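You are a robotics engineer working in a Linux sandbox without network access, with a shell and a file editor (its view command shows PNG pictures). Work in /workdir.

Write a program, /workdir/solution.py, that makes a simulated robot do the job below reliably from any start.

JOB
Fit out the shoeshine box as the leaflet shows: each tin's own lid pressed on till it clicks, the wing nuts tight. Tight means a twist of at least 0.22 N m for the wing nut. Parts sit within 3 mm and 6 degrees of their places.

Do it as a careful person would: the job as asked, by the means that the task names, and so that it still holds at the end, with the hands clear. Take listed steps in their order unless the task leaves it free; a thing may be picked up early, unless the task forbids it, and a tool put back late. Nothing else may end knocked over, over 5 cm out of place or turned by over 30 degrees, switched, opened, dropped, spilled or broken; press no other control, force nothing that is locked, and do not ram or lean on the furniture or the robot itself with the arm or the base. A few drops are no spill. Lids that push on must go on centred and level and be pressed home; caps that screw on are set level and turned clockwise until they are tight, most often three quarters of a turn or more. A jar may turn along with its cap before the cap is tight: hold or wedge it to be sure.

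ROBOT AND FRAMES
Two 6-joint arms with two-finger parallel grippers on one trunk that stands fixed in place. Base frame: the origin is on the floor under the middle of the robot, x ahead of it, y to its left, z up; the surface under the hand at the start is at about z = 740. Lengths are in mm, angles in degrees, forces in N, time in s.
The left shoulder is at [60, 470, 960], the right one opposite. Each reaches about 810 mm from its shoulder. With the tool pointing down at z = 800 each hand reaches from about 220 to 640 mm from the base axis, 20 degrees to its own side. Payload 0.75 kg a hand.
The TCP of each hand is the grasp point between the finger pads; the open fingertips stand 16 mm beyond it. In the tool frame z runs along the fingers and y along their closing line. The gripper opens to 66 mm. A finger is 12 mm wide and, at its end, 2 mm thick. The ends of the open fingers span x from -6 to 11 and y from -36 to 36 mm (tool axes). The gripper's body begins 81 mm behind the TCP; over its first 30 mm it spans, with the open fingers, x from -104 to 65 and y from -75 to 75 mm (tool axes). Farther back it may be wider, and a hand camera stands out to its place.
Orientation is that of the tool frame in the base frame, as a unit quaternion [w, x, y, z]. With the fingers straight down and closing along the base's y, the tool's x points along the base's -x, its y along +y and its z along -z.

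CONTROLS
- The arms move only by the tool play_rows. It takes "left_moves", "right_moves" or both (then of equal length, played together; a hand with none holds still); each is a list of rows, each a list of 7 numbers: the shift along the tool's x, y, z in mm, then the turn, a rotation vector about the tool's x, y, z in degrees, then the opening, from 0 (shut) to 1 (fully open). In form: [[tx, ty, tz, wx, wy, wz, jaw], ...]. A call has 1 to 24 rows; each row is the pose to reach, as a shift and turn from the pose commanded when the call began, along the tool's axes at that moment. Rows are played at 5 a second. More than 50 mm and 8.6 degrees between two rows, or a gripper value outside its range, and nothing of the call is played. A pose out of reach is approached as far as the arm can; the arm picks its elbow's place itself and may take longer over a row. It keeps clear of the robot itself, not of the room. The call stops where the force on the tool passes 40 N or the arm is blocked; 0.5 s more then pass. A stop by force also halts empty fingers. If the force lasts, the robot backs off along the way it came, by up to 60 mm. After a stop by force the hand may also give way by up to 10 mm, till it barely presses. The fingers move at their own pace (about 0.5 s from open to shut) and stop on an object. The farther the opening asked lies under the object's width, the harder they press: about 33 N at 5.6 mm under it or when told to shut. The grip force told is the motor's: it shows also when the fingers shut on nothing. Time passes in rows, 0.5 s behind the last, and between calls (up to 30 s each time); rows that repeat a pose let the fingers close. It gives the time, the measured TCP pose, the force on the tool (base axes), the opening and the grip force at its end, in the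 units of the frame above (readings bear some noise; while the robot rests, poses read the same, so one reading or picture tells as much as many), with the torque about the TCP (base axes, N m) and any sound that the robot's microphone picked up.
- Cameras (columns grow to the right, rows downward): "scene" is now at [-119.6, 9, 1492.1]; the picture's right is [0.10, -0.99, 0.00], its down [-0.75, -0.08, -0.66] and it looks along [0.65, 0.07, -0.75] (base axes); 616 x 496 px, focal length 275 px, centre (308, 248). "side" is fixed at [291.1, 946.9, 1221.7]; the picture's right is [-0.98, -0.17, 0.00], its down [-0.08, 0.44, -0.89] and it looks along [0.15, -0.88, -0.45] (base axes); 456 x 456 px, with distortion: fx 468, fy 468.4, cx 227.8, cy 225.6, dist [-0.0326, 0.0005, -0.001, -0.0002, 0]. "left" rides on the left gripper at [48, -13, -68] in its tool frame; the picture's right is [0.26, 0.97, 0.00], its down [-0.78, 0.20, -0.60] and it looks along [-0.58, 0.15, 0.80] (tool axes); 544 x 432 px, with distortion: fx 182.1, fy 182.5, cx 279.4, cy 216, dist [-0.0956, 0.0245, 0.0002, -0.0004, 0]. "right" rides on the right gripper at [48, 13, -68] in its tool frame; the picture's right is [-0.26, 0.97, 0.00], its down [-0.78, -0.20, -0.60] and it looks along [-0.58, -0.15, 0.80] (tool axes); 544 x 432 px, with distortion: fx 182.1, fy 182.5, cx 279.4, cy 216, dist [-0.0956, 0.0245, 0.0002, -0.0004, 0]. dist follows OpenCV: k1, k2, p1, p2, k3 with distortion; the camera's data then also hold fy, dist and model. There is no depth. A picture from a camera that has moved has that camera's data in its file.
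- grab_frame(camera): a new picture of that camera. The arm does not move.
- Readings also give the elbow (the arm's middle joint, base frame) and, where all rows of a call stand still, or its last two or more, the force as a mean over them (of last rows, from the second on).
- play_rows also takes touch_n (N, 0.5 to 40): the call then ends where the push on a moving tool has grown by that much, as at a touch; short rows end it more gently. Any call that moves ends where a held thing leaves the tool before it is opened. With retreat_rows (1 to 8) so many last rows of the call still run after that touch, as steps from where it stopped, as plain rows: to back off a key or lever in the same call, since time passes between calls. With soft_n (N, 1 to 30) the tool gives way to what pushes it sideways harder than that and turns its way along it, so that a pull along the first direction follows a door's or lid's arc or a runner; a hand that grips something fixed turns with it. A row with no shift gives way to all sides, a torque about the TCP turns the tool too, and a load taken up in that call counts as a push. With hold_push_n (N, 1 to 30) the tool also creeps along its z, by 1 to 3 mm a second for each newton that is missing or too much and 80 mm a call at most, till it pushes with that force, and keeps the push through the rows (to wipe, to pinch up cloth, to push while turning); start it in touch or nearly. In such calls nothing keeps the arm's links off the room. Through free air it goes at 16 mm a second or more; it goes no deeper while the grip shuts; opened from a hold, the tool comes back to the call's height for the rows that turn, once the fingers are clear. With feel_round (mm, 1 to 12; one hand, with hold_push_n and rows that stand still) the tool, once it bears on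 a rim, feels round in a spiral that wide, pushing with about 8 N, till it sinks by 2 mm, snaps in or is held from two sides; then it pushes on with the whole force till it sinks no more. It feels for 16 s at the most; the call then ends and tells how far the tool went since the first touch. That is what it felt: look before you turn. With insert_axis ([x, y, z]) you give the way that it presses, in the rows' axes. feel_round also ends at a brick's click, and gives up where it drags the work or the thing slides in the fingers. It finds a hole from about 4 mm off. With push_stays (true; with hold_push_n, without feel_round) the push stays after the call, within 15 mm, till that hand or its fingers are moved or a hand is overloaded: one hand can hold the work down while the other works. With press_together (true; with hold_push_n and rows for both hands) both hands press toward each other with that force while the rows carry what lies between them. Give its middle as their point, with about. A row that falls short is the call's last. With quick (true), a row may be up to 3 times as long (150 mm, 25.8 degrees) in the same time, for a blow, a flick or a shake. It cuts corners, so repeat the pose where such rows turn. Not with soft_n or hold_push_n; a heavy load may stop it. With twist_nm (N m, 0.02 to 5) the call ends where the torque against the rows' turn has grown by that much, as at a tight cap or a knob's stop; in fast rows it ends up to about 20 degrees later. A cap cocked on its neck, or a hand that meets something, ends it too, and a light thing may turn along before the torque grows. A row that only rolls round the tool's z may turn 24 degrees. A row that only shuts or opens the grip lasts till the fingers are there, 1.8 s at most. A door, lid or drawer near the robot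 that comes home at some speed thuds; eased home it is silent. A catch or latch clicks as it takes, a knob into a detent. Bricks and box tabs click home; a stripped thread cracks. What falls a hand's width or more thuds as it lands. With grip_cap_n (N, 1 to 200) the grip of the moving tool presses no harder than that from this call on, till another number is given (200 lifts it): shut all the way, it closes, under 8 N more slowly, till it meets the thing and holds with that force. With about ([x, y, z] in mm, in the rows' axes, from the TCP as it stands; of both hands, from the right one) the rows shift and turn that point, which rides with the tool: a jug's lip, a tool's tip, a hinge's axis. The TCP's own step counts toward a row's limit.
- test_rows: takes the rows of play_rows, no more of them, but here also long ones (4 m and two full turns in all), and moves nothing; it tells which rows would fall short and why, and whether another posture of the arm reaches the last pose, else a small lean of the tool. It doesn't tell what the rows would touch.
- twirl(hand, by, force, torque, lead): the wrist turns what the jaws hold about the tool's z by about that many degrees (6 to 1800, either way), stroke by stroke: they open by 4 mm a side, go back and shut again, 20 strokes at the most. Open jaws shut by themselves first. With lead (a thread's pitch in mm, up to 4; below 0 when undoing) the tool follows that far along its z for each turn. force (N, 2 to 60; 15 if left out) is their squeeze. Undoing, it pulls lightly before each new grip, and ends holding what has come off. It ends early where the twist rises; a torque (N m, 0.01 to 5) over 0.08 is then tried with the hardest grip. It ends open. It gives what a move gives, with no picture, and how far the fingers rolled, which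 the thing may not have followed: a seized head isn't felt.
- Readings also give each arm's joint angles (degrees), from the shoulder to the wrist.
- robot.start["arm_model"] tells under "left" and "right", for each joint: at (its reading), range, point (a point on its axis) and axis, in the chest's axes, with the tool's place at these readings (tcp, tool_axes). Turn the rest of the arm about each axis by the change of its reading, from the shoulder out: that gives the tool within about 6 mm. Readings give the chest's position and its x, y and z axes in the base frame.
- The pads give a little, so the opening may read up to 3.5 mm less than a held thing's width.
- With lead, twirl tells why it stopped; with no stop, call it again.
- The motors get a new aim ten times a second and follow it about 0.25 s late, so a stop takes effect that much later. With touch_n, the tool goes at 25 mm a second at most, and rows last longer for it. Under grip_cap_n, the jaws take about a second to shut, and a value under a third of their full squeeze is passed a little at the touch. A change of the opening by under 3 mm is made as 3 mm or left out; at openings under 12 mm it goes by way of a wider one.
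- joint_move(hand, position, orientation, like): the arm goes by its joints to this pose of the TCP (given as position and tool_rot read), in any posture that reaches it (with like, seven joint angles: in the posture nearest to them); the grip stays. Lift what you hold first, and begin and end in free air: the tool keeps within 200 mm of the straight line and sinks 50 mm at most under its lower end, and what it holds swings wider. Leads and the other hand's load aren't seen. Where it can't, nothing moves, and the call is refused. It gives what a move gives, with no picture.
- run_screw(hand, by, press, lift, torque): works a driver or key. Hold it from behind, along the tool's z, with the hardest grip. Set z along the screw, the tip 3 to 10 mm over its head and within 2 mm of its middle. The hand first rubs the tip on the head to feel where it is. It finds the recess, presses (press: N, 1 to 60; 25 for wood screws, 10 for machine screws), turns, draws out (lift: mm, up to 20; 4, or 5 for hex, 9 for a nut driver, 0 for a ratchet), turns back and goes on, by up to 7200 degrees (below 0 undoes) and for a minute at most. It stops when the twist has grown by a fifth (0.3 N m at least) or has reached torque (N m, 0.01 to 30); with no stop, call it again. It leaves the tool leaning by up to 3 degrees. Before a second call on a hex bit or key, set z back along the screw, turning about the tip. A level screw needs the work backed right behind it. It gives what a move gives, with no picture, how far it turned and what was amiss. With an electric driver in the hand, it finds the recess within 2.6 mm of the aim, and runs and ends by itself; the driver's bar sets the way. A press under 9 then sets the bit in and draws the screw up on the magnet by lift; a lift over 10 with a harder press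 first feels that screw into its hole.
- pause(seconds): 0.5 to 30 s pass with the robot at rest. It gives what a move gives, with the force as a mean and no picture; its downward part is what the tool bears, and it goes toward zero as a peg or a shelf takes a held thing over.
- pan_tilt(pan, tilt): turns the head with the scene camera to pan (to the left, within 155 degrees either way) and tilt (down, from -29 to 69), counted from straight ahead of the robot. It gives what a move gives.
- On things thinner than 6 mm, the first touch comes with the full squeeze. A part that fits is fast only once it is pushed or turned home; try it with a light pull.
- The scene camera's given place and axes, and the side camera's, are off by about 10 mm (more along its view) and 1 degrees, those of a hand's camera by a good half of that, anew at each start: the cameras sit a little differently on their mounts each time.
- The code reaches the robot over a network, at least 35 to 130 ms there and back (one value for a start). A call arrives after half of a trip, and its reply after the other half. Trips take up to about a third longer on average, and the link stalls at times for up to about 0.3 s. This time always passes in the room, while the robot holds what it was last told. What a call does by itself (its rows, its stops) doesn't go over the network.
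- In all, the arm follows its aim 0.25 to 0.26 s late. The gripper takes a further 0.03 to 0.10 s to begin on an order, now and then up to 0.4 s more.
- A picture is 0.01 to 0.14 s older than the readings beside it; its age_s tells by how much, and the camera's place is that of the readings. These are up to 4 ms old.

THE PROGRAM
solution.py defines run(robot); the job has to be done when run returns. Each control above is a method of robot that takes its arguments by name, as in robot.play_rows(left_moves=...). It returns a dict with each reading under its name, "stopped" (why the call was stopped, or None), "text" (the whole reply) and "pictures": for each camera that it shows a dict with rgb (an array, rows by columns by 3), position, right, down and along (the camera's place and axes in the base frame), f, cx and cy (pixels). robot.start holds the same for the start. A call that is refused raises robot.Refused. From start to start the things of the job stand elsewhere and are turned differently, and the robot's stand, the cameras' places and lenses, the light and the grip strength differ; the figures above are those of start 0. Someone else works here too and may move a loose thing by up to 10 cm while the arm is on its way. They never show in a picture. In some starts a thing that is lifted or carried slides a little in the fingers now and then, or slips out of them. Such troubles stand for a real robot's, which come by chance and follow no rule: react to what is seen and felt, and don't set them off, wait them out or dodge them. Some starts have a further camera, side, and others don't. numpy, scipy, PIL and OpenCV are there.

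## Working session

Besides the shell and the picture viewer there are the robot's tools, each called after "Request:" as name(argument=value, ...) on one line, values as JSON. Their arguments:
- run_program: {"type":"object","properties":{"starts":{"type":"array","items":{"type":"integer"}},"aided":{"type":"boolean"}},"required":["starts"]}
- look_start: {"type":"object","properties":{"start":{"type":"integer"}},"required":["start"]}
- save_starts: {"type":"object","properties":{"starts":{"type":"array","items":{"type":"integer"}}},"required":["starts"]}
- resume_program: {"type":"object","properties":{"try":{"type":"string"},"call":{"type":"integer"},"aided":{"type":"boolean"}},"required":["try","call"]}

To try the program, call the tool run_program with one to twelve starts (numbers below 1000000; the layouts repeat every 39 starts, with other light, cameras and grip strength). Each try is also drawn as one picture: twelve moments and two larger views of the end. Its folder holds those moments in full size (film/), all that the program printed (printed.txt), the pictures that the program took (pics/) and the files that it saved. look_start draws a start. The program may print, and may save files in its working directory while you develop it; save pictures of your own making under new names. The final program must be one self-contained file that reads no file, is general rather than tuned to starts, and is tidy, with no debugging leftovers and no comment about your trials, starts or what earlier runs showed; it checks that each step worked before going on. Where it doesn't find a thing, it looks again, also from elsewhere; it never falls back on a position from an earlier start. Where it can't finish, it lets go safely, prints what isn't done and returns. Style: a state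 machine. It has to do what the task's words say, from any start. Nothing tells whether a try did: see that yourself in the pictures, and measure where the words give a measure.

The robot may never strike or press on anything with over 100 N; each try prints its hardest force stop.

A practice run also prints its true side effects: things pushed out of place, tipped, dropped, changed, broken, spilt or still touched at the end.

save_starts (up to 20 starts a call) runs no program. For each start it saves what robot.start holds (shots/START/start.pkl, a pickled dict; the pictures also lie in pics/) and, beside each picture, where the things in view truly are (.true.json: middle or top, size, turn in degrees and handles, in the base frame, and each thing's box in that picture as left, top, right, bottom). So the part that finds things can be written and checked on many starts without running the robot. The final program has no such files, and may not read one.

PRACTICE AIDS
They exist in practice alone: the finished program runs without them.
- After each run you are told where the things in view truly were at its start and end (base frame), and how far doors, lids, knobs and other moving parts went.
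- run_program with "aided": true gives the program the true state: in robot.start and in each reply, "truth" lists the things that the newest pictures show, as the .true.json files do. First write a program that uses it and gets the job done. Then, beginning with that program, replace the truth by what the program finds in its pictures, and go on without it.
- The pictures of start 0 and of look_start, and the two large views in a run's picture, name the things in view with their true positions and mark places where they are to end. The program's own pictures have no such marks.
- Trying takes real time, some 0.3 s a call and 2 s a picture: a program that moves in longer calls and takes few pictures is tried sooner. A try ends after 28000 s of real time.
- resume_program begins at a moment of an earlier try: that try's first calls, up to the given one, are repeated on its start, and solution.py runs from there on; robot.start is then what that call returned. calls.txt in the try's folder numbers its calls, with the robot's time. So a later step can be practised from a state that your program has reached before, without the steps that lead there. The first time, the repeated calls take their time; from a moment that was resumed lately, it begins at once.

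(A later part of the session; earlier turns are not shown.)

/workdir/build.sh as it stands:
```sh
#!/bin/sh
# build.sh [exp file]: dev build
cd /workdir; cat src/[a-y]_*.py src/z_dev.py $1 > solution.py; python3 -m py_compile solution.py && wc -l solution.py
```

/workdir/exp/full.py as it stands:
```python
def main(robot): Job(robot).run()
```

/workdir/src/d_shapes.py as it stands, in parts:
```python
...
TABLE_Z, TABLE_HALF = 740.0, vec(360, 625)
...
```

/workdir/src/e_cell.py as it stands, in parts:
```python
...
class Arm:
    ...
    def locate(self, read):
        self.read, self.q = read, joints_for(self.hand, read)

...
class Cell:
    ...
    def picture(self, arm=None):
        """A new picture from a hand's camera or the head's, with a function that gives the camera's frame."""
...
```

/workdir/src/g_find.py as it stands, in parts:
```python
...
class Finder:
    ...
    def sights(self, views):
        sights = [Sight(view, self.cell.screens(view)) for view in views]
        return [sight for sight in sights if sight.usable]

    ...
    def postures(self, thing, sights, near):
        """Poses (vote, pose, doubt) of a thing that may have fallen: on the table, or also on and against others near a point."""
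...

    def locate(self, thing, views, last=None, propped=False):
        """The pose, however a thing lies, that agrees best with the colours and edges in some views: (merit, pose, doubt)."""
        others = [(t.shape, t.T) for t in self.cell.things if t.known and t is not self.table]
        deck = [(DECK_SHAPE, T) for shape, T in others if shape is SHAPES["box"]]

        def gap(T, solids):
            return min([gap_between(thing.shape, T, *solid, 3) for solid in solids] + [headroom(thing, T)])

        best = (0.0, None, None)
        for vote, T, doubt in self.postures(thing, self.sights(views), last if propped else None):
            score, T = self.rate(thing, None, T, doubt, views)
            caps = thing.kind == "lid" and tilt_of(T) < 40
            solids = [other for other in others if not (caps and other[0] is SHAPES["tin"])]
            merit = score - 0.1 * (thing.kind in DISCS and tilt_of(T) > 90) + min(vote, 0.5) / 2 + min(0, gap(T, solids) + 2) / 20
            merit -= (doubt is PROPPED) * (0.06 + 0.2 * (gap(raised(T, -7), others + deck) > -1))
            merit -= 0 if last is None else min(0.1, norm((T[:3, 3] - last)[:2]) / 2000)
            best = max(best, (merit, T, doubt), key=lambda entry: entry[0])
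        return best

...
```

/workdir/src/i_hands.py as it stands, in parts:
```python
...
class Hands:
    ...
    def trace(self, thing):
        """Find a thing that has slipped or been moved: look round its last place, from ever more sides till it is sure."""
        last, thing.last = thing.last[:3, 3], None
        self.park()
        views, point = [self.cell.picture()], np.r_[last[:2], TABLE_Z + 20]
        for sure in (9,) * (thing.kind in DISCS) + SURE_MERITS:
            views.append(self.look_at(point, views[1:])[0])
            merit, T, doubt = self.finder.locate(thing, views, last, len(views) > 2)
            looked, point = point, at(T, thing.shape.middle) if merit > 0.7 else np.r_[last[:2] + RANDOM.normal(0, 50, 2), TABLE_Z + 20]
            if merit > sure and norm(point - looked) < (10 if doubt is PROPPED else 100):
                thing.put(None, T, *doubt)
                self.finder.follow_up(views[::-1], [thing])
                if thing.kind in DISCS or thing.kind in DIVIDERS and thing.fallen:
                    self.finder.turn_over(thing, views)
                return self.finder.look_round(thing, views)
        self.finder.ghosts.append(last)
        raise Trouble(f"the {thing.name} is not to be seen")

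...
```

```bash
cd /workdir; grep -v " look " runs/060_start195/trace.txt | grep -v "APPROACH -> PICK\|CHECK -> LOOK\|LOOK_OVER -> PLAN $" | cut -c1-200 | head -150
```

```text
== [266-267] t454 cpu0 LOOK_OVER -> PLAN missing ['neutral tin']
== [267-267] t454 cpu0 PLAN -> TRACE 
[270]   locate neutral tin 2 merit 1.30 (341.7 349.8 750.6) tilt 0 yaw 5 (3, 3, 0.02, 0.02, 0.02, 0.02) cpu 2 true [([348.0, 353.0, 751.0], 0)]
[272]   locate neutral tin 3 merit 1.31 (341.5 350.1 750.6) tilt 0 yaw 161 (3, 3, 0.02, 0.02, 0.02, 0.02) cpu 7 true [([348.0, 353.0, 751.0], 0)]
== [267-272] t464 cpu10 TRACE -> LOOK_OVER 
== [274-274] t476 cpu1 PLAN -> APPROACH wing nut at (362.9 -56.2 740.0) -> (380.0 -240.0 740.0) right cost 0.0 lean 0 drop 0
== [278-286] t491 cpu0 PICK -> SET_DOWN 
== [286-295] t501 cpu1 SET_DOWN -> LOOK_OVER (382.0 -238.8 740.0) 
== [297-297] t505 cpu1 PLAN -> MOVE_BOX (507.9 -49.7) -88 -> (440.0 -10.0) -85 pull 1
== [297-318] t534 cpu1 MOVE_BOX -> LOOK_OVER (439.0 -9.9) -85.0 true [444.0, -7.0, 815.0] yaw -85.0 tilt 0
== [321-321] t542 cpu1 PLAN -> PLAN 
== [321-321] t542 cpu0 PLAN -> APPROACH long divider at (467.3 -280.1 746.0) -> box right cost 1.0 lean 15 drop 0
== [324-331] t554 cpu0 PICK -> INSERT 
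== [331-362] t605 cpu6 INSERT -> VERIFY 
[363]   verify long 1.06 1.05 d (-0.5 0.3 0.0 0.0 0.0 -0.0)
== [362-363] t605 cpu0 VERIFY -> CHECK (0.6 0.0 0.0) true in box (-1.9 1.2 12.0) tilt 0
== [366-366] t612 cpu0 PLAN -> APPROACH short divider at (478.0 -320.8 746.0) -> box right cost 1.8 lean 25 drop 0
== [368-374] t621 cpu0 PICK -> INSERT 
== [374-402] t673 cpu2 INSERT -> VERIFY 
[403]   verify short 1.05 1.05 d (0.3 0.2 0.1 -0.1 -0.0 0.2)
== [402-403] t673 cpu0 VERIFY -> CHECK (0.3 0.1 0.1) true in box (-47.2 0.1 12.0) tilt 0
== [406-406] t681 cpu0 PLAN -> APPROACH short divider at (488.5 -361.5 746.0) -> box right cost 0.0 lean 0 drop 0
== [408-415] t691 cpu0 PICK -> INSERT 
== [415-445] t747 cpu2 INSERT -> VERIFY 
[446]   verify short 1.10 1.08 d (0.4 0.4 -0.0 0.1 -0.0 -0.0)
== [445-446] t747 cpu0 VERIFY -> CHECK (0.6 -0.0 0.1) true in box (46.3 1.0 12.0) tilt 0
== [449-449] t756 cpu1 PLAN -> APPROACH black tin at (636.9 -314.3 761.2) -> None right cost 0.4 lean 170 drop None
== [451-457] t767 cpu0 PICK -> PLAN 
== [457-457] t767 cpu0 PLAN -> HAND_OVER 
== [457-476] t808 cpu10 HAND_OVER -> PLAN 
== [476-476] t808 cpu0 PLAN -> INSERT 
== [476-489] t824 cpu2 INSERT -> VERIFY 
[494]   verify tin 1.00 1.07 0.96 1.05 d (-0.2 -0.4 -0.2 -0.1 -0.2 -0.0)
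== [489-494] t834 cpu1 VERIFY -> CHECK (0.5 -0.2 0.2) true in box (-95.1 -40.5 5.0) tilt 0
== [497-497] t842 cpu1 PLAN -> APPROACH brown tin at (410.0 -570.1 761.2) -> None right cost 0.0 lean 180 drop None
== [499-505] t852 cpu0 PICK -> PLAN 
== [505-505] t852 cpu0 PLAN -> HAND_OVER 
== [505-523] t886 cpu6 HAND_OVER -> PLAN 
== [523-523] t886 cpu0 PLAN -> INSERT 
== [523-540] t908 cpu2 INSERT -> VERIFY 
[543]   verify tin 1.09 1.18 1.16 1.18 d (-0.3 -0.7 -0.4 -0.1 0.3 -0.0)
== [540-543] t912 cpu1 VERIFY -> CHECK (0.8 -0.4 0.3) true in box (-0.8 -40.0 5.0) tilt 0
== [546-546] t919 cpu6 PLAN -> APPROACH neutral tin at (341.1 349.8 740.0) -> box left cost 11.8 lean 35 drop 14
== [548-554] t936 cpu0 PICK -> INSERT 
== [554-569] t955 cpu1 INSERT -> VERIFY 
[572]   verify tin 1.04 1.05 0.99 0.99 d (0.6 -0.5 -0.0 0.1 0.0 -0.0)
== [569-572] t958 cpu1 VERIFY -> CHECK (0.8 -0.0 0.1) true in box (95.5 -38.8 5.0) tilt 0
== [575-575] t965 cpu1 PLAN -> APPROACH black lid at (290.7 -269.6 750.2) -> None right cost 0.1 lean 175 drop None
[577]   refind [('black lid', False)]
>>> APPROACH: the black lid is not where it was
== [575-577] t970 cpu1 APPROACH -> RECOVER 
== [577-577] t970 cpu0 RECOVER -> LOOK_OVER 
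== [577-579] t974 cpu0 LOOK_OVER -> PLAN missing ['black lid']
== [579-579] t974 cpu0 PLAN -> TRACE 
[582]   locate black lid 2 merit 1.15 (289.7 -269.9 744.6) tilt 177 yaw 130 (3, 3, 0.7, 2, 2, 5) cpu 1 true [([294.0, -265.0, 745.0], 180)]
[584]   locate black lid 3 merit 0.99 (335.1 -443.0 783.2) tilt 9 yaw -99 (5, 5, 5, 10, 10, 10) cpu 6 true [([294.0, -265.0, 745.0], 180)]
[586]   locate black lid 4 merit 0.50 (343.7 -446.8 771.1) tilt 17 yaw -89 (5, 5, 5, 10, 10, 10) cpu 17 true [([294.0, -265.0, 745.0], 180)]
[590]   locate black lid 5 merit 0.76 (361.1 -443.3 767.5) tilt 9 yaw -93 (5, 5, 5, 10, 10, 10) cpu 17 true [([294.0, -265.0, 745.0], 180)]
[594]   locate black lid 6 merit 0.46 (357.6 -446.0 769.5) tilt 10 yaw -103 (5, 5, 5, 10, 10, 10) cpu 26 true [([294.0, -265.0, 745.0], 180)]
[597]   locate black lid 7 merit 0.47 (349.2 -445.2 766.7) tilt 14 yaw -87 (5, 5, 5, 10, 10, 10) cpu 27 true [([294.0, -265.0, 745.0], 180)]
[599]   locate black lid 8 merit 0.42 (348.5 -449.4 766.0) tilt 13 yaw -81 (5, 5, 5, 10, 10, 10) cpu 28 true [([294.0, -265.0, 745.0], 180)]
>>> TRACE: the black lid is not to be seen
== [579-599] t1114 cpu125 TRACE -> RECOVER 
== [599-599] t1114 cpu0 RECOVER -> LOOK_OVER 
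[601]   refind [('black lid', False)]
== [599-601] t1145 cpu1 LOOK_OVER -> PLAN missing ['black lid']
== [601-601] t1145 cpu0 PLAN -> SEARCH 
[628]   refind [('black lid', False)]
[628]   locate black lid 13 merit 0.54 (248.6 -623.4 745.1) tilt 0 yaw 0 (3, 3, 0.02, 0.02, 0.02, 0.02) cpu 15 true [([294.0, -265.0, 745.0], 180)]
>>> SEARCH: a part is missing
== [601-628] t1187 cpu20 SEARCH -> RECOVER missing ['black lid']
== [628-628] t1187 cpu0 RECOVER -> LOOK_OVER 
== [628-629] t1187 cpu0 LOOK_OVER -> PLAN missing ['black lid']
== [629-629] t1187 cpu0 PLAN -> TRACE 
[632]   locate black lid 2 merit 1.10 (290.1 -270.3 745.1) tilt 180 yaw 144 (3, 3, 0.7, 2, 2, 5) cpu 1 true [([294.0, -265.0, 745.0], 180)]
[635]   locate black lid 3 merit 0.78 (341.1 -447.1 777.1) tilt 10 yaw -103 (5, 5, 5, 10, 10, 10) cpu 7 true [([294.0, -265.0, 745.0], 180)]
[637]   locate black lid 4 merit 0.49 (368.2 -449.8 771.4) tilt 9 yaw 10 (5, 5, 5, 10, 10, 10) cpu 12 true [([294.0, -265.0, 745.0], 180)]
[639]   locate black lid 5 merit 0.44 (365.8 -457.1 782.4) tilt 30 yaw 82 (5, 5, 5, 10, 10, 10) cpu 24 true [([294.0, -265.0, 745.0], 180)]
[640]    !! play_rows None ["right hand out of reach, approached as far as the arm can: row 21 (row 21: the arm would meet the robot's body; short by 10.0 mm and 4.0 degrees)"]
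[641]    !! play_rows None ["right hand out of reach, approached as far as the arm can: row 1 (row 1: the arm would meet the robot's body; short by 19.0 mm and 8.0 degrees)"]
[642]   locate black lid 6 merit 0.51 (368.8 -463.6 767.8) tilt 15 yaw 95 (5, 5, 5, 10, 10, 10) cpu 25 true [([294.0, -265.0, 745.0], 180)]
[644]   locate black lid 7 merit 0.59 (346.4 -456.6 770.5) tilt 5 yaw -59 (5, 5, 5, 10, 10, 10) cpu 29 true [([294.0, -265.0, 745.0], 180)]
[647]   locate black lid 8 merit 0.49 (366.9 -449.5 794.3) tilt 35 yaw 90 (5, 5, 5, 10, 10, 10) cpu 40 true [([294.0, -265.0, 745.0], 180)]
>>> TRACE: the black lid is not to be seen
== [629-647] t1331 cpu140 TRACE -> RECOVER 
== [647-647] t1331 cpu0 RECOVER -> LOOK_OVER 
[649]   refind [('black lid', False)]
== [647-649] t1365 cpu1 LOOK_OVER -> PLAN missing ['black lid']
== [649-649] t1365 cpu0 PLAN -> SEARCH 
[676]   refind [('black lid', False)]
[676]   locate black lid 13 merit 1.02 (289.5 -268.9 745.4) tilt 179 yaw 163 (3, 3, 0.7, 2, 2, 5) cpu 19 true [([294.0, -265.0, 745.0], 180)]
>>> SEARCH: a part is missing
== [649-676] t1409 cpu26 SEARCH -> RECOVER missing ['black lid']
== [676-676] t1409 cpu0 RECOVER -> LOOK_OVER 
== [676-677] t1409 cpu0 LOOK_OVER -> PLAN missing ['black lid']
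== [677-677] t1409 cpu0 PLAN -> TRACE 
[680]   locate black lid 2 merit 0.94 (288.9 -269.1 745.3) tilt 179 yaw -83 (3, 3, 0.7, 2, 2, 5) cpu 2 true [([294.0, -265.0, 745.0], 180)]
[682]   locate black lid 3 merit 0.78 (344.3 -452.3 769.3) tilt 2 yaw -161 (5, 5, 5, 10, 10, 10) cpu 8 true [([294.0, -265.0, 745.0], 180)]
[684]   locate black lid 4 merit 0.73 (355.3 -448.0 765.7) tilt 13 yaw -104 (5, 5, 5, 10, 10, 10) cpu 18 true [([294.0, -265.0, 745.0], 180)]
[687]   locate black lid 5 merit 0.47 (357.2 -451.8 769.6) tilt 0 yaw 0 (5, 5, 5, 10, 10, 10) cpu 32 true [([294.0, -265.0, 745.0], 180)]
[689]   locate black lid 6 merit 0.60 (359.1 -441.1 754.5) tilt 42 yaw -91 (5, 5, 5, 10, 10, 10) cpu 43 true [([294.0, -265.0, 745.0], 180)]
[691]   locate black lid 7 merit 0.55 (365.4 -440.3 756.3) tilt 41 yaw -91 (5, 5, 5, 10, 10, 10) cpu 41 true [([294.0, -265.0, 745.0], 180)]
[693]   locate black lid 8 merit 0.62 (353.0 -449.7 763.4) tilt 15 yaw -87 (5, 5, 5, 10, 10, 10) cpu 34 true [([294.0, -265.0, 745.0], 180)]
>>> TRACE: the black lid is not to be seen
== [677-693] t1585 cpu179 TRACE -> RECOVER 
== [693-693] t1585 cpu0 RECOVER -> LOOK_OVER 
[695]   refind [('black lid', False)]
== [693-695] t1619 cpu1 LOOK_OVER -> PLAN missing ['black lid']
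== [695-695] t1619 cpu0 PLAN -> SEARCH 
[722]   refind [('black lid', False)]
[722]   locate black lid 13 merit 1.01 (288.7 -268.8 745.0) tilt 176 yaw -102 (3, 3, 0.7, 2, 2, 5) cpu 14 true [([294.0, -265.0, 745.0], 180)]
>>> SEARCH: a part is missing
== [695-722] t1663 cpu19 SEARCH -> RECOVER missing ['black lid']
== [722-722] t1663 cpu0 RECOVER -> LOOK_OVER 
== [722-723] t1663 cpu0 LOOK_OVER -> PLAN missing ['black lid']
== [723-723] t1663 cpu0 PLAN -> TRACE 
[726]   locate black lid 2 merit 0.88 (290.4 -269.3 744.0) tilt 174 yaw -157 (3, 3, 0.7, 2, 2, 5) cpu 1 true [([294.0, -265.0, 745.0], 180)]
[728]   locate black lid 3 merit 0.82 (393.1 -438.0 797.0) tilt 60 yaw -102 (5, 5, 5, 10, 10, 10) cpu 11 true [([294.0, -265.0, 745.0], 180)]
[731]   locate black lid 4 merit 0.49 (531.1 -677.5 745.1) tilt 180 yaw 0 (3, 3, 0.7, 2, 2, 5) cpu 20 true [([294.0, -265.0, 745.0], 180)]
[733]   locate black lid 5 merit 0.57 (345.2 -453.7 768.2) tilt 2 yaw -127 (5, 5, 5, 10, 10, 10) cpu 27 true [([294.0, -265.0, 745.0], 180)]
[735]   locate black lid 6 merit 0.67 (341.8 -449.3 761.9) tilt 15 yaw -80 (5, 5, 5, 10, 10, 10) cpu 28 true [([294.0, -265.0, 745.0], 180)]
[737]   locate black lid 7 merit 0.73 (361.0 -451.7 757.3) tilt 21 yaw -99 (5, 5, 5, 10, 10, 10) cpu 33 true [([294.0, -265.0, 745.0], 180)]
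[739]   locate black lid 8 merit 0.56 (382.8 -452.1 768.8) tilt 7 yaw -173 (5, 5, 5, 10, 10, 10) cpu 45 true [([294.0, -265.0, 745.0], 180)]
>>> TRACE: the black lid is not to be seen
== [723-739] t1824 cpu167 TRACE -> RECOVER 
== [739-739] t1824 cpu0 RECOVER -> LOOK_OVER 
[741]   refind [('black lid', False)]
== [739-741] t1858 cpu1 LOOK_OVER -> PLAN missing ['black lid']
== [741-741] t1858 cpu0 PLAN -> SEARCH 
[768]   refind [('black lid', False)]
[768]   locate black lid 13 merit 0.56 (236.2 -680.3 745.1) tilt 180 yaw 0 (3, 3, 0.7, 2, 2, 5) cpu 16 true [([294.0, -265.0, 745.0], 180)]
>>> SEARCH: a part is missing
== [741-768] t1897 cpu21 SEARCH -> RECOVER missing ['black lid']
== [768-768] t1897 cpu0 RECOVER -> LOOK_OVER 
== [768-769] t1897 cpu0 LOOK_OVER -> PLAN missing ['black lid']
== [769-769] t1897 cpu0 PLAN -> FINISH 
>>> not done: black lid, brown lid, neutral lid, blue bottle, dauber, dauber, red bottle, bar, nut, nut, pad
== [769-769] t1897 cpu0 FINISH -> DONE 
>>> calls 504 real 1572 cpu 766
```

```bash
cd /workdir; cat tmp/ov.py | head -40; PRIOR=0 ./py tmp/ov.py 060_start195 "[577,582,584,586]" 2 1.0 lid; grep "^\[57[5-9]\]\|^\[58[0-6]\]" runs/060_start195/trace.txt | cut -c1-150
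```

```text
from dev import *
# ov.py RUN "calls" cols scale [kinds] : red = prior, green = fit
run=sys.argv[1]; calls=eval(sys.argv[2]); cols=int(sys.argv[3]); s=float(sys.argv[4]); kinds=sys.argv[5].split(',') if len(sys.argv)>5 else None
base,items=pickle.load(open(glob.glob(f'/workdir/runs/{run}*/items.pkl')[0],'rb')); P=pics(run,base); ims=[]
for c in calls:
    v=pic(P[c]); im=canvas(v,s); box=None
    for it in items:
        if it['call']!=c or kinds is None or it['kind'] not in kinds: continue
        sc=[(SHAPES[k],T,0.3) for k,T in it['others']]+([(fingers_shape(round(max(0,it['arm'][0]))),it['arm'][1],0.7)] if it['arm'] else [])
        if os.environ.get('PRIOR','1')=='1': draw(im,v,SHAPES[it['kind']],it['T0'],sc,(0,0,255))
        if it['T'] is not None: draw(im,v,SHAPES[it['kind']],it['T'],sc,(0,255,0))
        box=v.project(at(it['T0'],SHAPES[it['kind']].middle[None]))[0]
    w=int(os.environ.get('CROP',0))
    if w and box is not None:
        u,vv=(box*s).astype(int); h=int(w*s); im=np.pad(im,((h,h),(h,h),(0,0)))[max(vv,0):max(vv,0)+2*h,max(u,0):max(u,0)+2*h]
    if 'scene' not in P[c]: im=flip(im)
    ims.append(label(im,c))
sheet(ims,cols)
[577]   look r box 0.84/145 bar 0.95/35 lid 0.51/44 d (0.0 0.0 0.0 0.0 0.0 0.0)  w65.5
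[577]   refind [('black lid', False)]
[582]   look r box 0.87/47 d (-0.2 -0.0 -0.0 0.0 0.0 -0.0)  w65.5
[582]   locate black lid 2 merit 1.15 (289.7 -269.9 744.6) tilt 177 yaw 130 (3, 3, 0.7, 2, 2, 5) cpu 1 true [([294.0, -265.0, 745.0], 180)]
[584]   look r box 0.84/119 d (-0.0 0.1 -0.0 -0.0 -0.0 -0.0)  w65.5
[584]   locate black lid 3 merit 0.99 (335.1 -443.0 783.2) tilt 9 yaw -99 (5, 5, 5, 10, 10, 10) cpu 6 true [([294.0, -265.0, 745.0], 180)]
[586]   look r box 0.93/25 d (-0.1 0.0 0.0 0.0 -0.0 0.0)  w65.5
[586]   locate black lid 4 merit 0.50 (343.7 -446.8 771.1) tilt 17 yaw -89 (5, 5, 5, 10, 10, 10) cpu 17 true [([294.0, -265.0, 745.0], 180)]
```

View /workdir/tmp/a.png

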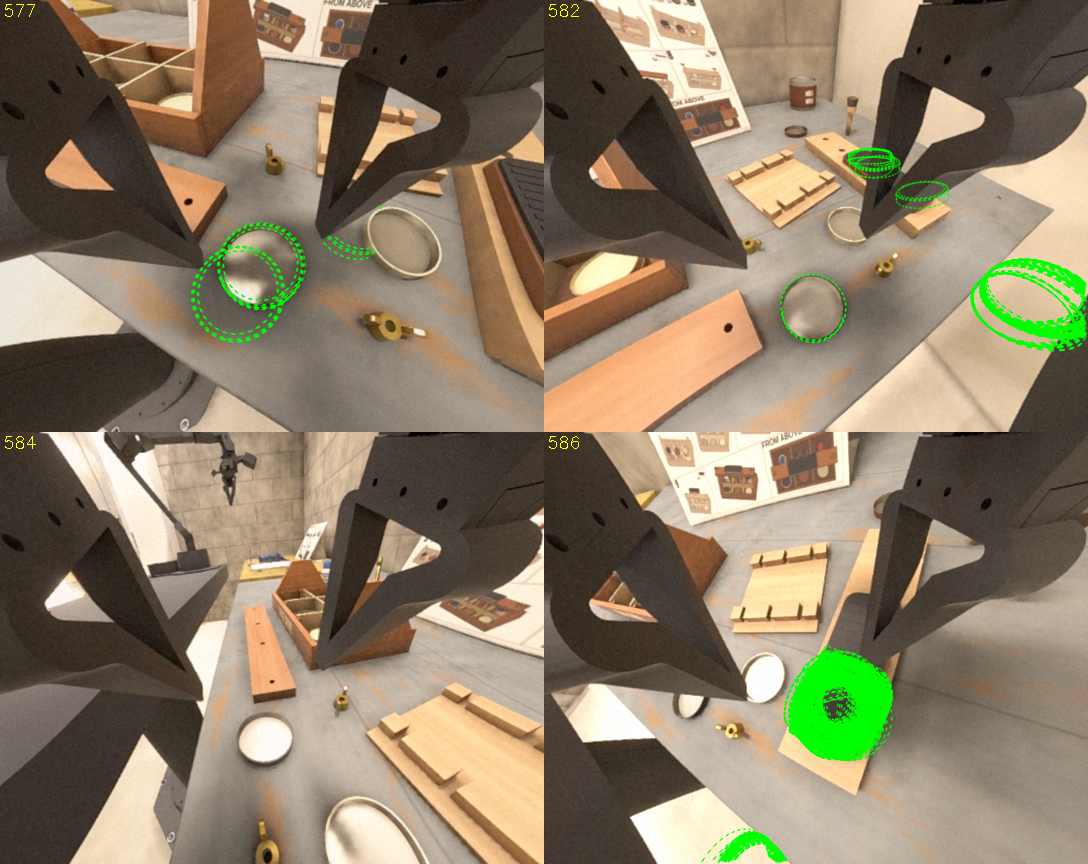

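```bash
cd /workdir && cat > tmp/e1.py <<'E'
from tmp.ed import *
sub('g_find','''    def locate(self, thing, views, last=None, propped=False):
        """The pose, however a thing lies, that agrees best with the colours and edges in some views: (merit, pose, doubt)."""''','''    def locate(self, thing, views, last=None, propped=False, guesses=()):
        """The pose, however a thing lies, that agrees best with the colours and edges in some views: (merit, pose, doubt)."""''')
sub('g_find','''        for vote, T, doubt in self.postures(thing, self.sights(views), last if propped else None):''','''        for vote, T, doubt in [*self.postures(thing, self.sights(views), last if propped else None), *guesses]:''')
sub('i_hands','''        views, point = [self.cell.picture()], np.r_[last[:2], TABLE_Z + 20]
''','''        views, point, guesses = [self.cell.picture()], np.r_[last[:2], TABLE_Z + 20], []
''')
sub('i_hands','''self.finder.locate(thing, views, last, len(views) > 2)
''','''self.finder.locate(thing, views, last, len(views) > 2, guesses[-3:])
            guesses += [(0.2, T, doubt)] * (merit > 0.8)
''')
E
./py tmp/e1.py; ./build.sh "exp/dbg.py exp/full.py"
```

```text
3427 solution.py
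```

Request:
run_program(starts=[246,247,248,249,250,251,252,253,254,255,256,257], aided=true)

```text
start 246: the program ran to its end; ended at 1439 s after 934 calls; force stops 0; side effects: none; picture: runs/061_start246/film.png
truly, at the start (base frame, mm): shoeshine box middle [571.0, -12.0, 815.0], turned -138.0 degrees; long divider middle [505.0, -220.0, 764.0], turned 0.0 degrees; short divider middle [505.0, -262.0, 764.0], turned 0.0 degrees; short divider middle [505.0, -304.0, 764.0], turned 0.0 degrees; small black polish tin middle [474.0, 236.0, 751.0], turned 25.0 degrees; small brown polish tin middle [524.0, 406.0, 751.0], turned -19.0 degrees; small neutral polish tin middle [586.0, 236.0, 751.0], turned 82.0 degrees; blue-capped bottle middle [743.0, 349.0, 784.0], turned -64.0 degrees; red-capped bottle middle [658.0, 287.0, 784.0], turned 66.0 degrees; round dauber middle [740.0, -294.0, 782.0], turned -169.0 degrees; round dauber middle [623.0, -495.0, 782.0], turned -111.0 degrees; footrest bar middle [355.0, 0.0, 748.0], turned -90.0 degrees; rubber-topped foot pad middle [454.0, -403.0, 760.0], turned -1.0 degrees; black tin lid middle [352.0, 422.0, 745.0], turned -158.0 degrees; brown tin lid middle [370.0, 234.0, 745.0], turned 62.0 degrees; neutral tin lid middle [347.0, 326.0, 745.0], turned -100.0 degrees
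truly, at the end (base frame, mm): shoeshine box middle [434.0, 29.0, 815.0], turned -87.0 degrees; long divider middle [434.0, 29.0, 770.0], turned 93.0 degrees; short divider middle [432.0, 75.0, 770.0], turned 3.0 degrees; short divider middle [437.0, -19.0, 770.0], turned -177.0 degrees; small black polish tin middle [390.0, 123.0, 756.0], turned -126.0 degrees; small brown polish tin middle [394.0, 28.0, 756.0], turned -48.0 degrees; small neutral polish tin middle [400.0, -69.0, 756.0], turned 44.0 degrees; blue-capped bottle middle [468.0, 126.0, 789.0], turned -51.0 degrees; red-capped bottle middle [477.0, -65.0, 789.0], turned 3.0 degrees; round dauber middle [472.0, 52.0, 787.0], turned -161.0 degrees; round dauber middle [474.0, 10.0, 787.0], turned -62.0 degrees; footrest bar middle [434.0, 28.0, 870.0], turned 93.0 degrees; rubber-topped foot pad middle [435.0, 29.0, 878.0], turned -87.0 degrees; black tin lid middle [390.0, 123.0, 764.0], turned 165.0 degrees; brown tin lid middle [394.0, 28.0, 764.0], turned 149.0 degrees; neutral tin lid middle [400.0, -69.0, 764.0], turned 153.0 degrees
[343] APPROACH: the brown lid is not where it was
Traceback (most recent call last):
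  File "solution.py", line 3421, in g
    try: return f(self)
                ~^^^^^^
  File "solution.py", line 3024, in trace
    self.hands.trace(thing)
    ~~~~~~~~~~~~~~~~^^^^^^^
  File "solution.py", line 2659, in trace
    guesses += [(0.2, T, doubt)] * (merit > 0.8)
               ~~~~~~~~~~~~~~~~~~^~~~~~~~~~~~~~~
TypeError: can't multiply sequence by non-int of type 'numpy.bool'
[350] TRACE: can't multiply sequence by non-int of type 'numpy.bool'
[934] the box is fitted out
[934] calls 935 real 1749 cpu 149

start 247: the program ran to its end; ended at 1520 s after 977 calls; force stops 0; side effects: none; picture: runs/061_start247/film.png
truly, at the start (base frame, mm): shoeshine box middle [567.0, -14.0, 815.0], turned -94.0 degrees; long divider middle [533.0, -218.0, 764.0], turned 2.0 degrees; short divider middle [535.0, -260.0, 764.0], turned 2.0 degrees; short divider middle [536.0, -302.0, 764.0], turned 2.0 degrees; small black polish tin middle [505.0, 238.0, 751.0], turned -125.0 degrees; small brown polish tin middle [614.0, 279.0, 751.0], turned -63.0 degrees; small neutral polish tin middle [449.0, 339.0, 751.0], turned 87.0 degrees; blue-capped bottle middle [775.0, 288.0, 784.0], turned 7.0 degrees; red-capped bottle middle [542.0, 369.0, 784.0], turned -64.0 degrees; round dauber middle [523.0, -504.0, 782.0], turned -9.0 degrees; round dauber middle [710.0, -358.0, 782.0], turned -48.0 degrees; footrest bar middle [345.0, 5.0, 748.0], turned -95.0 degrees; rubber-topped foot pad middle [345.0, -328.0, 753.0], turned 70.0 degrees; black tin lid middle [368.0, 389.0, 745.0], turned 99.0 degrees; brown tin lid middle [362.0, 267.0, 745.0], turned 105.0 degrees; neutral tin lid middle [590.0, 474.0, 745.0], turned 82.0 degrees
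truly, at the end (base frame, mm): shoeshine box middle [421.0, 31.0, 815.0], turned -82.0 degrees; long divider middle [422.0, 31.0, 770.0], turned 98.0 degrees; short divider middle [415.0, 78.0, 770.0], turned 8.0 degrees; short divider middle [429.0, -16.0, 770.0], turned 8.0 degrees; small black polish tin middle [369.0, 119.0, 756.0], turned 62.0 degrees; small brown polish tin middle [382.0, 25.0, 756.0], turned -4.0 degrees; small neutral polish tin middle [396.0, -70.0, 756.0], turned 26.0 degrees; blue-capped bottle middle [447.0, 130.0, 789.0], turned 60.0 degrees; red-capped bottle middle [472.0, -58.0, 789.0], turned -142.0 degrees; round dauber middle [462.0, 15.0, 787.0], turned 4.0 degrees; round dauber middle [457.0, 57.0, 787.0], turned -5.0 degrees; footrest bar middle [420.0, 31.0, 870.0], turned -82.0 degrees; rubber-topped foot pad middle [420.0, 32.0, 878.0], turned -82.0 degrees; black tin lid middle [369.0, 119.0, 764.0], turned 89.0 degrees; brown tin lid middle [382.0, 25.0, 764.0], turned -84.0 degrees; neutral tin lid middle [396.0, -70.0, 764.0], turned 20.0 degrees
[977] the box is fitted out
[977] calls 978 real 1793 cpu 152

start 248: the program ran to its end; ended at 1523 s after 978 calls; force stops 0; side effects: none; picture: runs/061_start248/film.png
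truly, at the start (base frame, mm): shoeshine box middle [573.0, -3.0, 815.0], turned -6.0 degrees; long divider middle [488.0, -224.0, 764.0], turned -3.0 degrees; short divider middle [486.0, -266.0, 764.0], turned -3.0 degrees; short divider middle [483.0, -308.0, 764.0], turned -3.0 degrees; small black polish tin middle [481.0, 541.0, 751.0], turned 72.0 degrees; small brown polish tin middle [630.0, 431.0, 751.0], turned -27.0 degrees; small neutral polish tin middle [488.0, 175.0, 751.0], turned 40.0 degrees; blue-capped bottle middle [679.0, 338.0, 784.0], turned 22.0 degrees; red-capped bottle middle [587.0, 196.0, 784.0], turned 165.0 degrees; round dauber middle [515.0, -469.0, 782.0], turned 142.0 degrees; round dauber middle [755.0, -240.0, 782.0], turned 13.0 degrees; footrest bar middle [359.0, -3.0, 748.0], turned -91.0 degrees; rubber-topped foot pad middle [605.0, -484.0, 756.0], turned 74.0 degrees; black tin lid middle [370.0, 405.0, 745.0], turned -99.0 degrees; brown tin lid middle [389.0, 223.0, 745.0], turned -151.0 degrees; neutral tin lid middle [500.0, 301.0, 745.0], turned 83.0 degrees
truly, at the end (base frame, mm): shoeshine box middle [422.0, 26.0, 815.0], turned -83.0 degrees; long divider middle [422.0, 26.0, 770.0], turned 97.0 degrees; short divider middle [416.0, 73.0, 770.0], turned 7.0 degrees; short divider middle [427.0, -20.0, 770.0], turned -173.0 degrees; small black polish tin middle [370.0, 117.0, 756.0], turned -73.0 degrees; small brown polish tin middle [382.0, 22.0, 756.0], turned 21.0 degrees; small neutral polish tin middle [395.0, -72.0, 756.0], turned -41.0 degrees; blue-capped bottle middle [449.0, 125.0, 789.0], turned 40.0 degrees; red-capped bottle middle [473.0, -62.0, 789.0], turned 108.0 degrees; round dauber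 middle [463.0, 10.0, 787.0], turned 154.0 degrees; round dauber middle [457.0, 52.0, 787.0], turned 21.0 degrees; footrest bar middle [421.0, 27.0, 870.0], turned -83.0 degrees; rubber-topped foot pad middle [421.0, 27.0, 878.0], turned 97.0 degrees; black tin lid middle [370.0, 117.0, 764.0], turned -128.0 degrees; brown tin lid middle [382.0, 22.0, 764.0], turned 35.0 degrees; neutral tin lid middle [395.0, -72.0, 764.0], turned 27.0 degrees
[978] the box is fitted out
[978] calls 979 real 1807 cpu 173

start 249: the program ran to its end; ended at 1485 s after 981 calls; force stops 0; side effects: none; picture: runs/061_start249/film.png
truly, at the start (base frame, mm): shoeshine box middle [610.0, 72.0, 815.0], turned -91.0 degrees; long divider middle [552.0, -159.0, 764.0], turned 9.0 degrees; short divider middle [559.0, -201.0, 764.0], turned 9.0 degrees; short divider middle [565.0, -242.0, 764.0], turned 9.0 degrees; small black polish tin middle [408.0, 287.0, 751.0], turned 92.0 degrees; small brown polish tin middle [430.0, 375.0, 751.0], turned -116.0 degrees; small neutral polish tin middle [417.0, -23.0, 751.0], turned -20.0 degrees; blue-capped bottle middle [611.0, 371.0, 784.0], turned 57.0 degrees; red-capped bottle middle [324.0, 403.0, 784.0], turned 94.0 degrees; round dauber middle [345.0, -282.0, 782.0], turned 167.0 degrees; round dauber middle [721.0, -279.0, 782.0], turned 93.0 degrees; footrest bar middle [297.0, 81.0, 748.0], turned -91.0 degrees; rubber-topped foot pad middle [458.0, -436.0, 753.0], turned 9.0 degrees; black tin lid middle [313.0, 519.0, 745.0], turned 151.0 degrees; brown tin lid middle [373.0, 172.0, 745.0], turned 89.0 degrees; neutral tin lid middle [525.0, 443.0, 745.0], turned 26.0 degrees
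truly, at the end (base frame, mm): shoeshine box middle [431.0, 41.0, 815.0], turned -82.0 degrees; long divider middle [430.0, 41.0, 770.0], turned 98.0 degrees; short divider middle [424.0, 88.0, 770.0], turned 8.0 degrees; short divider middle [437.0, -6.0, 770.0], turned 8.0 degrees; small black polish tin middle [379.0, 130.0, 756.0], turned -50.0 degrees; small brown polish tin middle [391.0, 35.0, 756.0], turned -152.0 degrees; small neutral polish tin middle [405.0, -58.0, 756.0], turned -116.0 degrees; blue-capped bottle middle [455.0, 140.0, 789.0], turned 121.0 degrees; red-capped bottle middle [484.0, -49.0, 789.0], turned -7.0 degrees; round dauber middle [466.0, 67.0, 787.0], turned 132.0 degrees; round dauber middle [472.0, 26.0, 787.0], turned 102.0 degrees; footrest bar middle [432.0, 40.0, 870.0], turned -82.0 degrees; rubber-topped foot pad middle [431.0, 40.0, 878.0], turned -82.0 degrees; black tin lid middle [379.0, 130.0, 764.0], turned -74.0 degrees; brown tin lid middle [391.0, 35.0, 764.0], turned 63.0 degrees; neutral tin lid middle [405.0, -58.0, 764.0], turned -84.0 degrees
[163] APPROACH: the long divider is not where it was
[981] the box is fitted out
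[981] calls 982 real 1736 cpu 155

start 250: the program ran to its end; ended at 863 s after 458 calls; force stops 0; side effects: none; picture: runs/061_start250/film.png
truly, at the start (base frame, mm): shoeshine box middle [492.0, 50.0, 815.0], turned -90.0 degrees; long divider middle [473.0, -178.0, 764.0], turned -8.0 degrees; short divider middle [468.0, -220.0, 764.0], turned -8.0 degrees; short divider middle [462.0, -262.0, 764.0], turned -8.0 degrees; small black polish tin middle [420.0, 395.0, 751.0], turned -170.0 degrees; small brown polish tin middle [436.0, 532.0, 751.0], turned -154.0 degrees; small neutral polish tin middle [384.0, 294.0, 751.0], turned 156.0 degrees; blue-capped bottle middle [470.0, 290.0, 784.0], turned -160.0 degrees; red-capped bottle middle [318.0, 423.0, 784.0], turned 143.0 degrees; round dauber middle [619.0, -276.0, 782.0], turned -160.0 degrees; round dauber middle [612.0, -86.0, 782.0], turned -138.0 degrees; footrest bar middle [285.0, 21.0, 748.0], turned -90.0 degrees; rubber-topped foot pad middle [710.0, -412.0, 753.0], turned -72.0 degrees; black tin lid middle [316.0, 540.0, 745.0], turned 52.0 degrees; brown tin lid middle [633.0, 345.0, 745.0], turned 119.0 degrees; neutral tin lid middle [520.0, 399.0, 745.0], turned 23.0 degrees
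truly, at the end (base frame, mm): shoeshine box middle [439.0, 62.0, 815.0], turned -95.0 degrees; long divider middle [439.0, 61.0, 770.0], turned 85.0 degrees; short divider middle [442.0, 108.0, 770.0], turned -5.0 degrees; short divider middle [435.0, 15.0, 770.0], turned -5.0 degrees; small black polish tin middle [407.0, 160.0, 756.0], turned 34.0 degrees; small brown polish tin middle [400.0, 64.0, 756.0], turned 23.0 degrees; small neutral polish tin middle [457.0, 547.0, 751.0], turned 162.0 degrees; blue-capped bottle middle [470.0, 290.0, 784.0], turned -160.0 degrees; red-capped bottle middle [318.0, 423.0, 784.0], turned 143.0 degrees; round dauber middle [619.0, -276.0, 782.0], turned -160.0 degrees; round dauber middle [612.0, -86.0, 782.0], turned -138.0 degrees; footrest bar middle [285.0, 21.0, 748.0], turned -90.0 degrees; rubber-topped foot pad middle [710.0, -412.0, 753.0], turned -72.0 degrees; black tin lid middle [316.0, 540.0, 745.0], turned 52.0 degrees; brown tin lid middle [633.0, 345.0, 745.0], turned 119.0 degrees; neutral tin lid middle [520.0, 399.0, 745.0], turned 23.0 degrees
[321] INSERT: a move was cut short: stopped in row 9 (left hand): the held thing left the tool; the commanded pose is now the measured one
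Traceback (most recent call last):
  File "solution.py", line 3421, in g
    try: return f(self)
                ~^^^^^^
  File "solution.py", line 3024, in trace
    self.hands.trace(thing)
    ~~~~~~~~~~~~~~~~^^^^^^^
  File "solution.py", line 2659, in trace
    guesses += [(0.2, T, doubt)] * (merit > 0.8)
               ~~~~~~~~~~~~~~~~~~^~~~~~~~~~~~~~~
TypeError: can't multiply sequence by non-int of type 'numpy.bool'
[326] TRACE: can't multiply sequence by non-int of type 'numpy.bool'
[355] SEARCH: a part is missing
Traceback (most recent call last):
  File "solution.py", line 3421, in g
    try: return f(self)
                ~^^^^^^
  File "solution.py", line 3024, in trace
    self.hands.trace(thing)
    ~~~~~~~~~~~~~~~~^^^^^^^
  File "solution.py", line 2659, in trace
    guesses += [(0.2, T, doubt)] * (merit > 0.8)
               ~~~~~~~~~~~~~~~~~~^~~~~~~~~~~~~~~
TypeError: can't multiply sequence by non-int of type 'numpy.bool'
[359] TRACE: can't multiply sequence by non-int of type 'numpy.bool'
[390] APPROACH: the neutral tin is not where it was
Traceback (most recent call last):
  File "solution.py", line 3421, in g
    try: return f(self)
                ~^^^^^^
  File "solution.py", line 3024, in trace
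    self.hands.trace(thing)
    ~~~~~~~~~~~~~~~~^^^^^^^
  File "solution.py", line 2659, in trace
    guesses += [(0.2, T, doubt)] * (merit > 0.8)
               ~~~~~~~~~~~~~~~~~~^~~~~~~~~~~~~~~
TypeError: can't multiply sequence by non-int of type 'numpy.bool'
[395] TRACE: can't multiply sequence by non-int of type 'numpy.bool'
[424] SEARCH: a part is missing
Traceback (most recent call last):
  File "solution.py", line 3421, in g
    try: return f(self)
                ~^^^^^^
  File "solution.py", line 3024, in trace
    self.hands.trace(thing)
    ~~~~~~~~~~~~~~~~^^^^^^^
  File "solution.py", line 2659, in trace
    guesses += [(0.2, T, doubt)] * (merit > 0.8)
               ~~~~~~~~~~~~~~~~~~^~~~~~~~~~~~~~~
TypeError: can't multiply sequence by non-int of type 'numpy.bool'
[428] TRACE: can't multiply sequence by non-int of type 'numpy.bool'
[457] SEARCH: a part is missing
[458] not done: neutral tin, black lid, brown lid, neutral lid, blue bottle, dauber, dauber, red bottle, bar, nut, nut, pad
[458] calls 459 real 1266 cpu 268

start 251: the program ran to its end; ended at 1571 s after 989 calls; force stops 0; side effects: none; picture: runs/061_start251/film.png
truly, at the start (base frame, mm): shoeshine box middle [592.0, 46.0, 815.0], turned -83.0 degrees; long divider middle [434.0, -158.0, 764.0], turned 0.0 degrees; short divider middle [434.0, -200.0, 764.0], turned 0.0 degrees; short divider middle [434.0, -242.0, 764.0], turned 0.0 degrees; small black polish tin middle [588.0, 342.0, 751.0], turned -115.0 degrees; small brown polish tin middle [384.0, 474.0, 751.0], turned 102.0 degrees; small neutral polish tin middle [402.0, 26.0, 751.0], turned 94.0 degrees; blue-capped bottle middle [667.0, 272.0, 784.0], turned -179.0 degrees; red-capped bottle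 middle [680.0, 397.0, 784.0], turned 158.0 degrees; round dauber middle [575.0, -357.0, 782.0], turned -101.0 degrees; round dauber middle [568.0, -261.0, 782.0], turned -45.0 degrees; footrest bar middle [306.0, 64.0, 748.0], turned -91.0 degrees; rubber-topped foot pad middle [339.0, -428.0, 756.0], turned -103.0 degrees; black tin lid middle [421.0, 182.0, 745.0], turned 149.0 degrees; brown tin lid middle [294.0, 288.0, 745.0], turned 19.0 degrees; neutral tin lid middle [478.0, 393.0, 745.0], turned -105.0 degrees
truly, at the end (base frame, mm): shoeshine box middle [458.0, 74.0, 815.0], turned -95.0 degrees; long divider middle [458.0, 74.0, 770.0], turned 85.0 degrees; short divider middle [462.0, 121.0, 770.0], turned 175.0 degrees; short divider middle [454.0, 27.0, 770.0], turned -5.0 degrees; small black polish tin middle [428.0, 172.0, 756.0], turned 15.0 degrees; small brown polish tin middle [420.0, 77.0, 756.0], turned -19.0 degrees; small neutral polish tin middle [411.0, -16.0, 756.0], turned 110.0 degrees; blue-capped bottle middle [505.0, 166.0, 789.0], turned -170.0 degrees; red-capped bottle middle [489.0, -24.0, 789.0], turned 108.0 degrees; round dauber middle [495.0, 50.0, 787.0], turned -112.0 degrees; round dauber middle [499.0, 92.0, 787.0], turned 49.0 degrees; footrest bar middle [458.0, 74.0, 870.0], turned -95.0 degrees; rubber-topped foot pad middle [458.0, 74.0, 878.0], turned 85.0 degrees; black tin lid middle [428.0, 172.0, 764.0], turned -70.0 degrees; brown tin lid middle [420.0, 77.0, 764.0], turned 59.0 degrees; neutral tin lid middle [411.0, -16.0, 764.0], turned 104.0 degrees
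[989] the box is fitted out
[989] calls 990 real 1741 cpu 138

start 252: the program ran to its end; ended at 1614 s after 1003 calls; force stops 0; side effects: none; picture: runs/061_start252/film.png
truly, at the start (base frame, mm): shoeshine box middle [561.0, -81.0, 815.0], turned -5.0 degrees; long divider middle [462.0, -233.0, 764.0], turned 3.0 degrees; short divider middle [464.0, -275.0, 764.0], turned 3.0 degrees; short divider middle [466.0, -316.0, 764.0], turned 3.0 degrees; small black polish tin middle [587.0, 291.0, 751.0], turned 80.0 degrees; small brown polish tin middle [584.0, 463.0, 751.0], turned 63.0 degrees; small neutral polish tin middle [454.0, 200.0, 751.0], turned 21.0 degrees; blue-capped bottle middle [505.0, 72.0, 784.0], turned -32.0 degrees; red-capped bottle middle [654.0, 181.0, 784.0], turned -20.0 degrees; round dauber middle [706.0, -378.0, 782.0], turned 83.0 degrees; round dauber middle [715.0, -463.0, 782.0], turned 54.0 degrees; footrest bar middle [355.0, 0.0, 748.0], turned -90.0 degrees; rubber-topped foot pad middle [395.0, -461.0, 754.0], turned 165.0 degrees; black tin lid middle [479.0, 317.0, 745.0], turned -40.0 degrees; brown tin lid middle [353.0, 245.0, 745.0], turned -65.0 degrees; neutral tin lid middle [614.0, 79.0, 745.0], turned -8.0 degrees
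truly, at the end (base frame, mm): shoeshine box middle [424.0, 17.0, 815.0], turned -86.0 degrees; long divider middle [423.0, 17.0, 770.0], turned 94.0 degrees; short divider middle [420.0, 64.0, 770.0], turned -176.0 degrees; short divider middle [427.0, -30.0, 770.0], turned -176.0 degrees; small black polish tin middle [379.0, 108.0, 756.0], turned -155.0 degrees; small brown polish tin middle [385.0, 15.0, 756.0], turned 33.0 degrees; small neutral polish tin middle [392.0, -82.0, 756.0], turned -4.0 degrees; blue-capped bottle middle [455.0, 116.0, 789.0], turned -23.0 degrees; red-capped bottle middle [470.0, -74.0, 789.0], turned -11.0 degrees; round dauber middle [461.0, 41.0, 787.0], turned 128.0 degrees; round dauber middle [464.0, -1.0, 787.0], turned 71.0 degrees; footrest bar middle [424.0, 16.0, 870.0], turned -86.0 degrees; rubber-topped foot pad middle [424.0, 17.0, 878.0], turned 94.0 degrees; black tin lid middle [379.0, 108.0, 764.0], turned -45.0 degrees; brown tin lid middle [385.0, 15.0, 764.0], turned -156.0 degrees; neutral tin lid middle [392.0, -82.0, 764.0], turned -5.0 degrees
[607] INSERT: a move was cut short: stopped in row 4 (left hand): the held thing left the tool; the commanded pose is now the measured one
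Traceback (most recent call last):
  File "solution.py", line 3421, in g
    try: return f(self)
                ~^^^^^^
  File "solution.py", line 3024, in trace
    self.hands.trace(thing)
    ~~~~~~~~~~~~~~~~^^^^^^^
  File "solution.py", line 2659, in trace
    guesses += [(0.2, T, doubt)] * (merit > 0.8)
               ~~~~~~~~~~~~~~~~~~^~~~~~~~~~~~~~~
TypeError: can't multiply sequence by non-int of type 'numpy.bool'
[612] TRACE: can't multiply sequence by non-int of type 'numpy.bool'
[1003] the box is fitted out
[1003] calls 1004 real 1883 cpu 204

start 253: the program ran to its end; ended at 1463 s after 951 calls; force stops 0; side effects: none; picture: runs/061_start253/film.png
truly, at the start (base frame, mm): shoeshine box middle [568.0, 25.0, 815.0], turned -86.0 degrees; long divider middle [495.0, -176.0, 764.0], turned 0.0 degrees; short divider middle [495.0, -218.0, 764.0], turned 0.0 degrees; short divider middle [495.0, -260.0, 764.0], turned 0.0 degrees; small black polish tin middle [617.0, 287.0, 751.0], turned 76.0 degrees; small brown polish tin middle [391.0, 490.0, 751.0], turned -101.0 degrees; small neutral polish tin middle [344.0, 281.0, 751.0], turned -85.0 degrees; blue-capped bottle middle [277.0, 352.0, 784.0], turned -168.0 degrees; red-capped bottle middle [401.0, 209.0, 784.0], turned -162.0 degrees; round dauber middle [380.0, 22.0, 782.0], turned 38.0 degrees; round dauber middle [612.0, -266.0, 782.0], turned 46.0 degrees; footrest bar middle [281.0, 48.0, 748.0], turned -94.0 degrees; rubber-topped foot pad middle [477.0, -456.0, 753.0], turned -41.0 degrees; black tin lid middle [286.0, 560.0, 745.0], turned -177.0 degrees; brown tin lid middle [554.0, 415.0, 745.0], turned -36.0 degrees; neutral tin lid middle [483.0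, 286.0, 745.0], turned -155.0 degrees
truly, at the end (base frame, mm): shoeshine box middle [429.0, 63.0, 815.0], turned -78.0 degrees; long divider middle [430.0, 63.0, 770.0], turned 102.0 degrees; short divider middle [419.0, 110.0, 770.0], turned 12.0 degrees; short divider middle [440.0, 17.0, 770.0], turned 12.0 degrees; small black polish tin middle [369.0, 148.0, 756.0], turned 98.0 degrees; small brown polish tin middle [392.0, 55.0, 756.0], turned -123.0 degrees; small neutral polish tin middle [412.0, -38.0, 756.0], turned 19.0 degrees; blue-capped bottle middle [445.0, 165.0, 789.0], turned 115.0 degrees; red-capped bottle middle [488.0, -21.0, 789.0], turned 101.0 degrees; round dauber middle [463.0, 92.0, 787.0], turned 31.0 degrees; round dauber middle [472.0, 51.0, 787.0], turned 49.0 degrees; footrest bar middle [429.0, 62.0, 870.0], turned -77.0 degrees; rubber-topped foot pad middle [429.0, 62.0, 878.0], turned -78.0 degrees; black tin lid middle [369.0, 148.0, 764.0], turned -56.0 degrees; brown tin lid middle [392.0, 55.0, 764.0], turned 2.0 degrees; neutral tin lid middle [412.0, -38.0, 764.0], turned -111.0 degrees
[951] the box is fitted out
[951] calls 952 real 1739 cpu 174

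start 254: the program ran to its end; ended at 1533 s after 854 calls; force stops 0; side effects: none; picture: runs/061_start254/film.png
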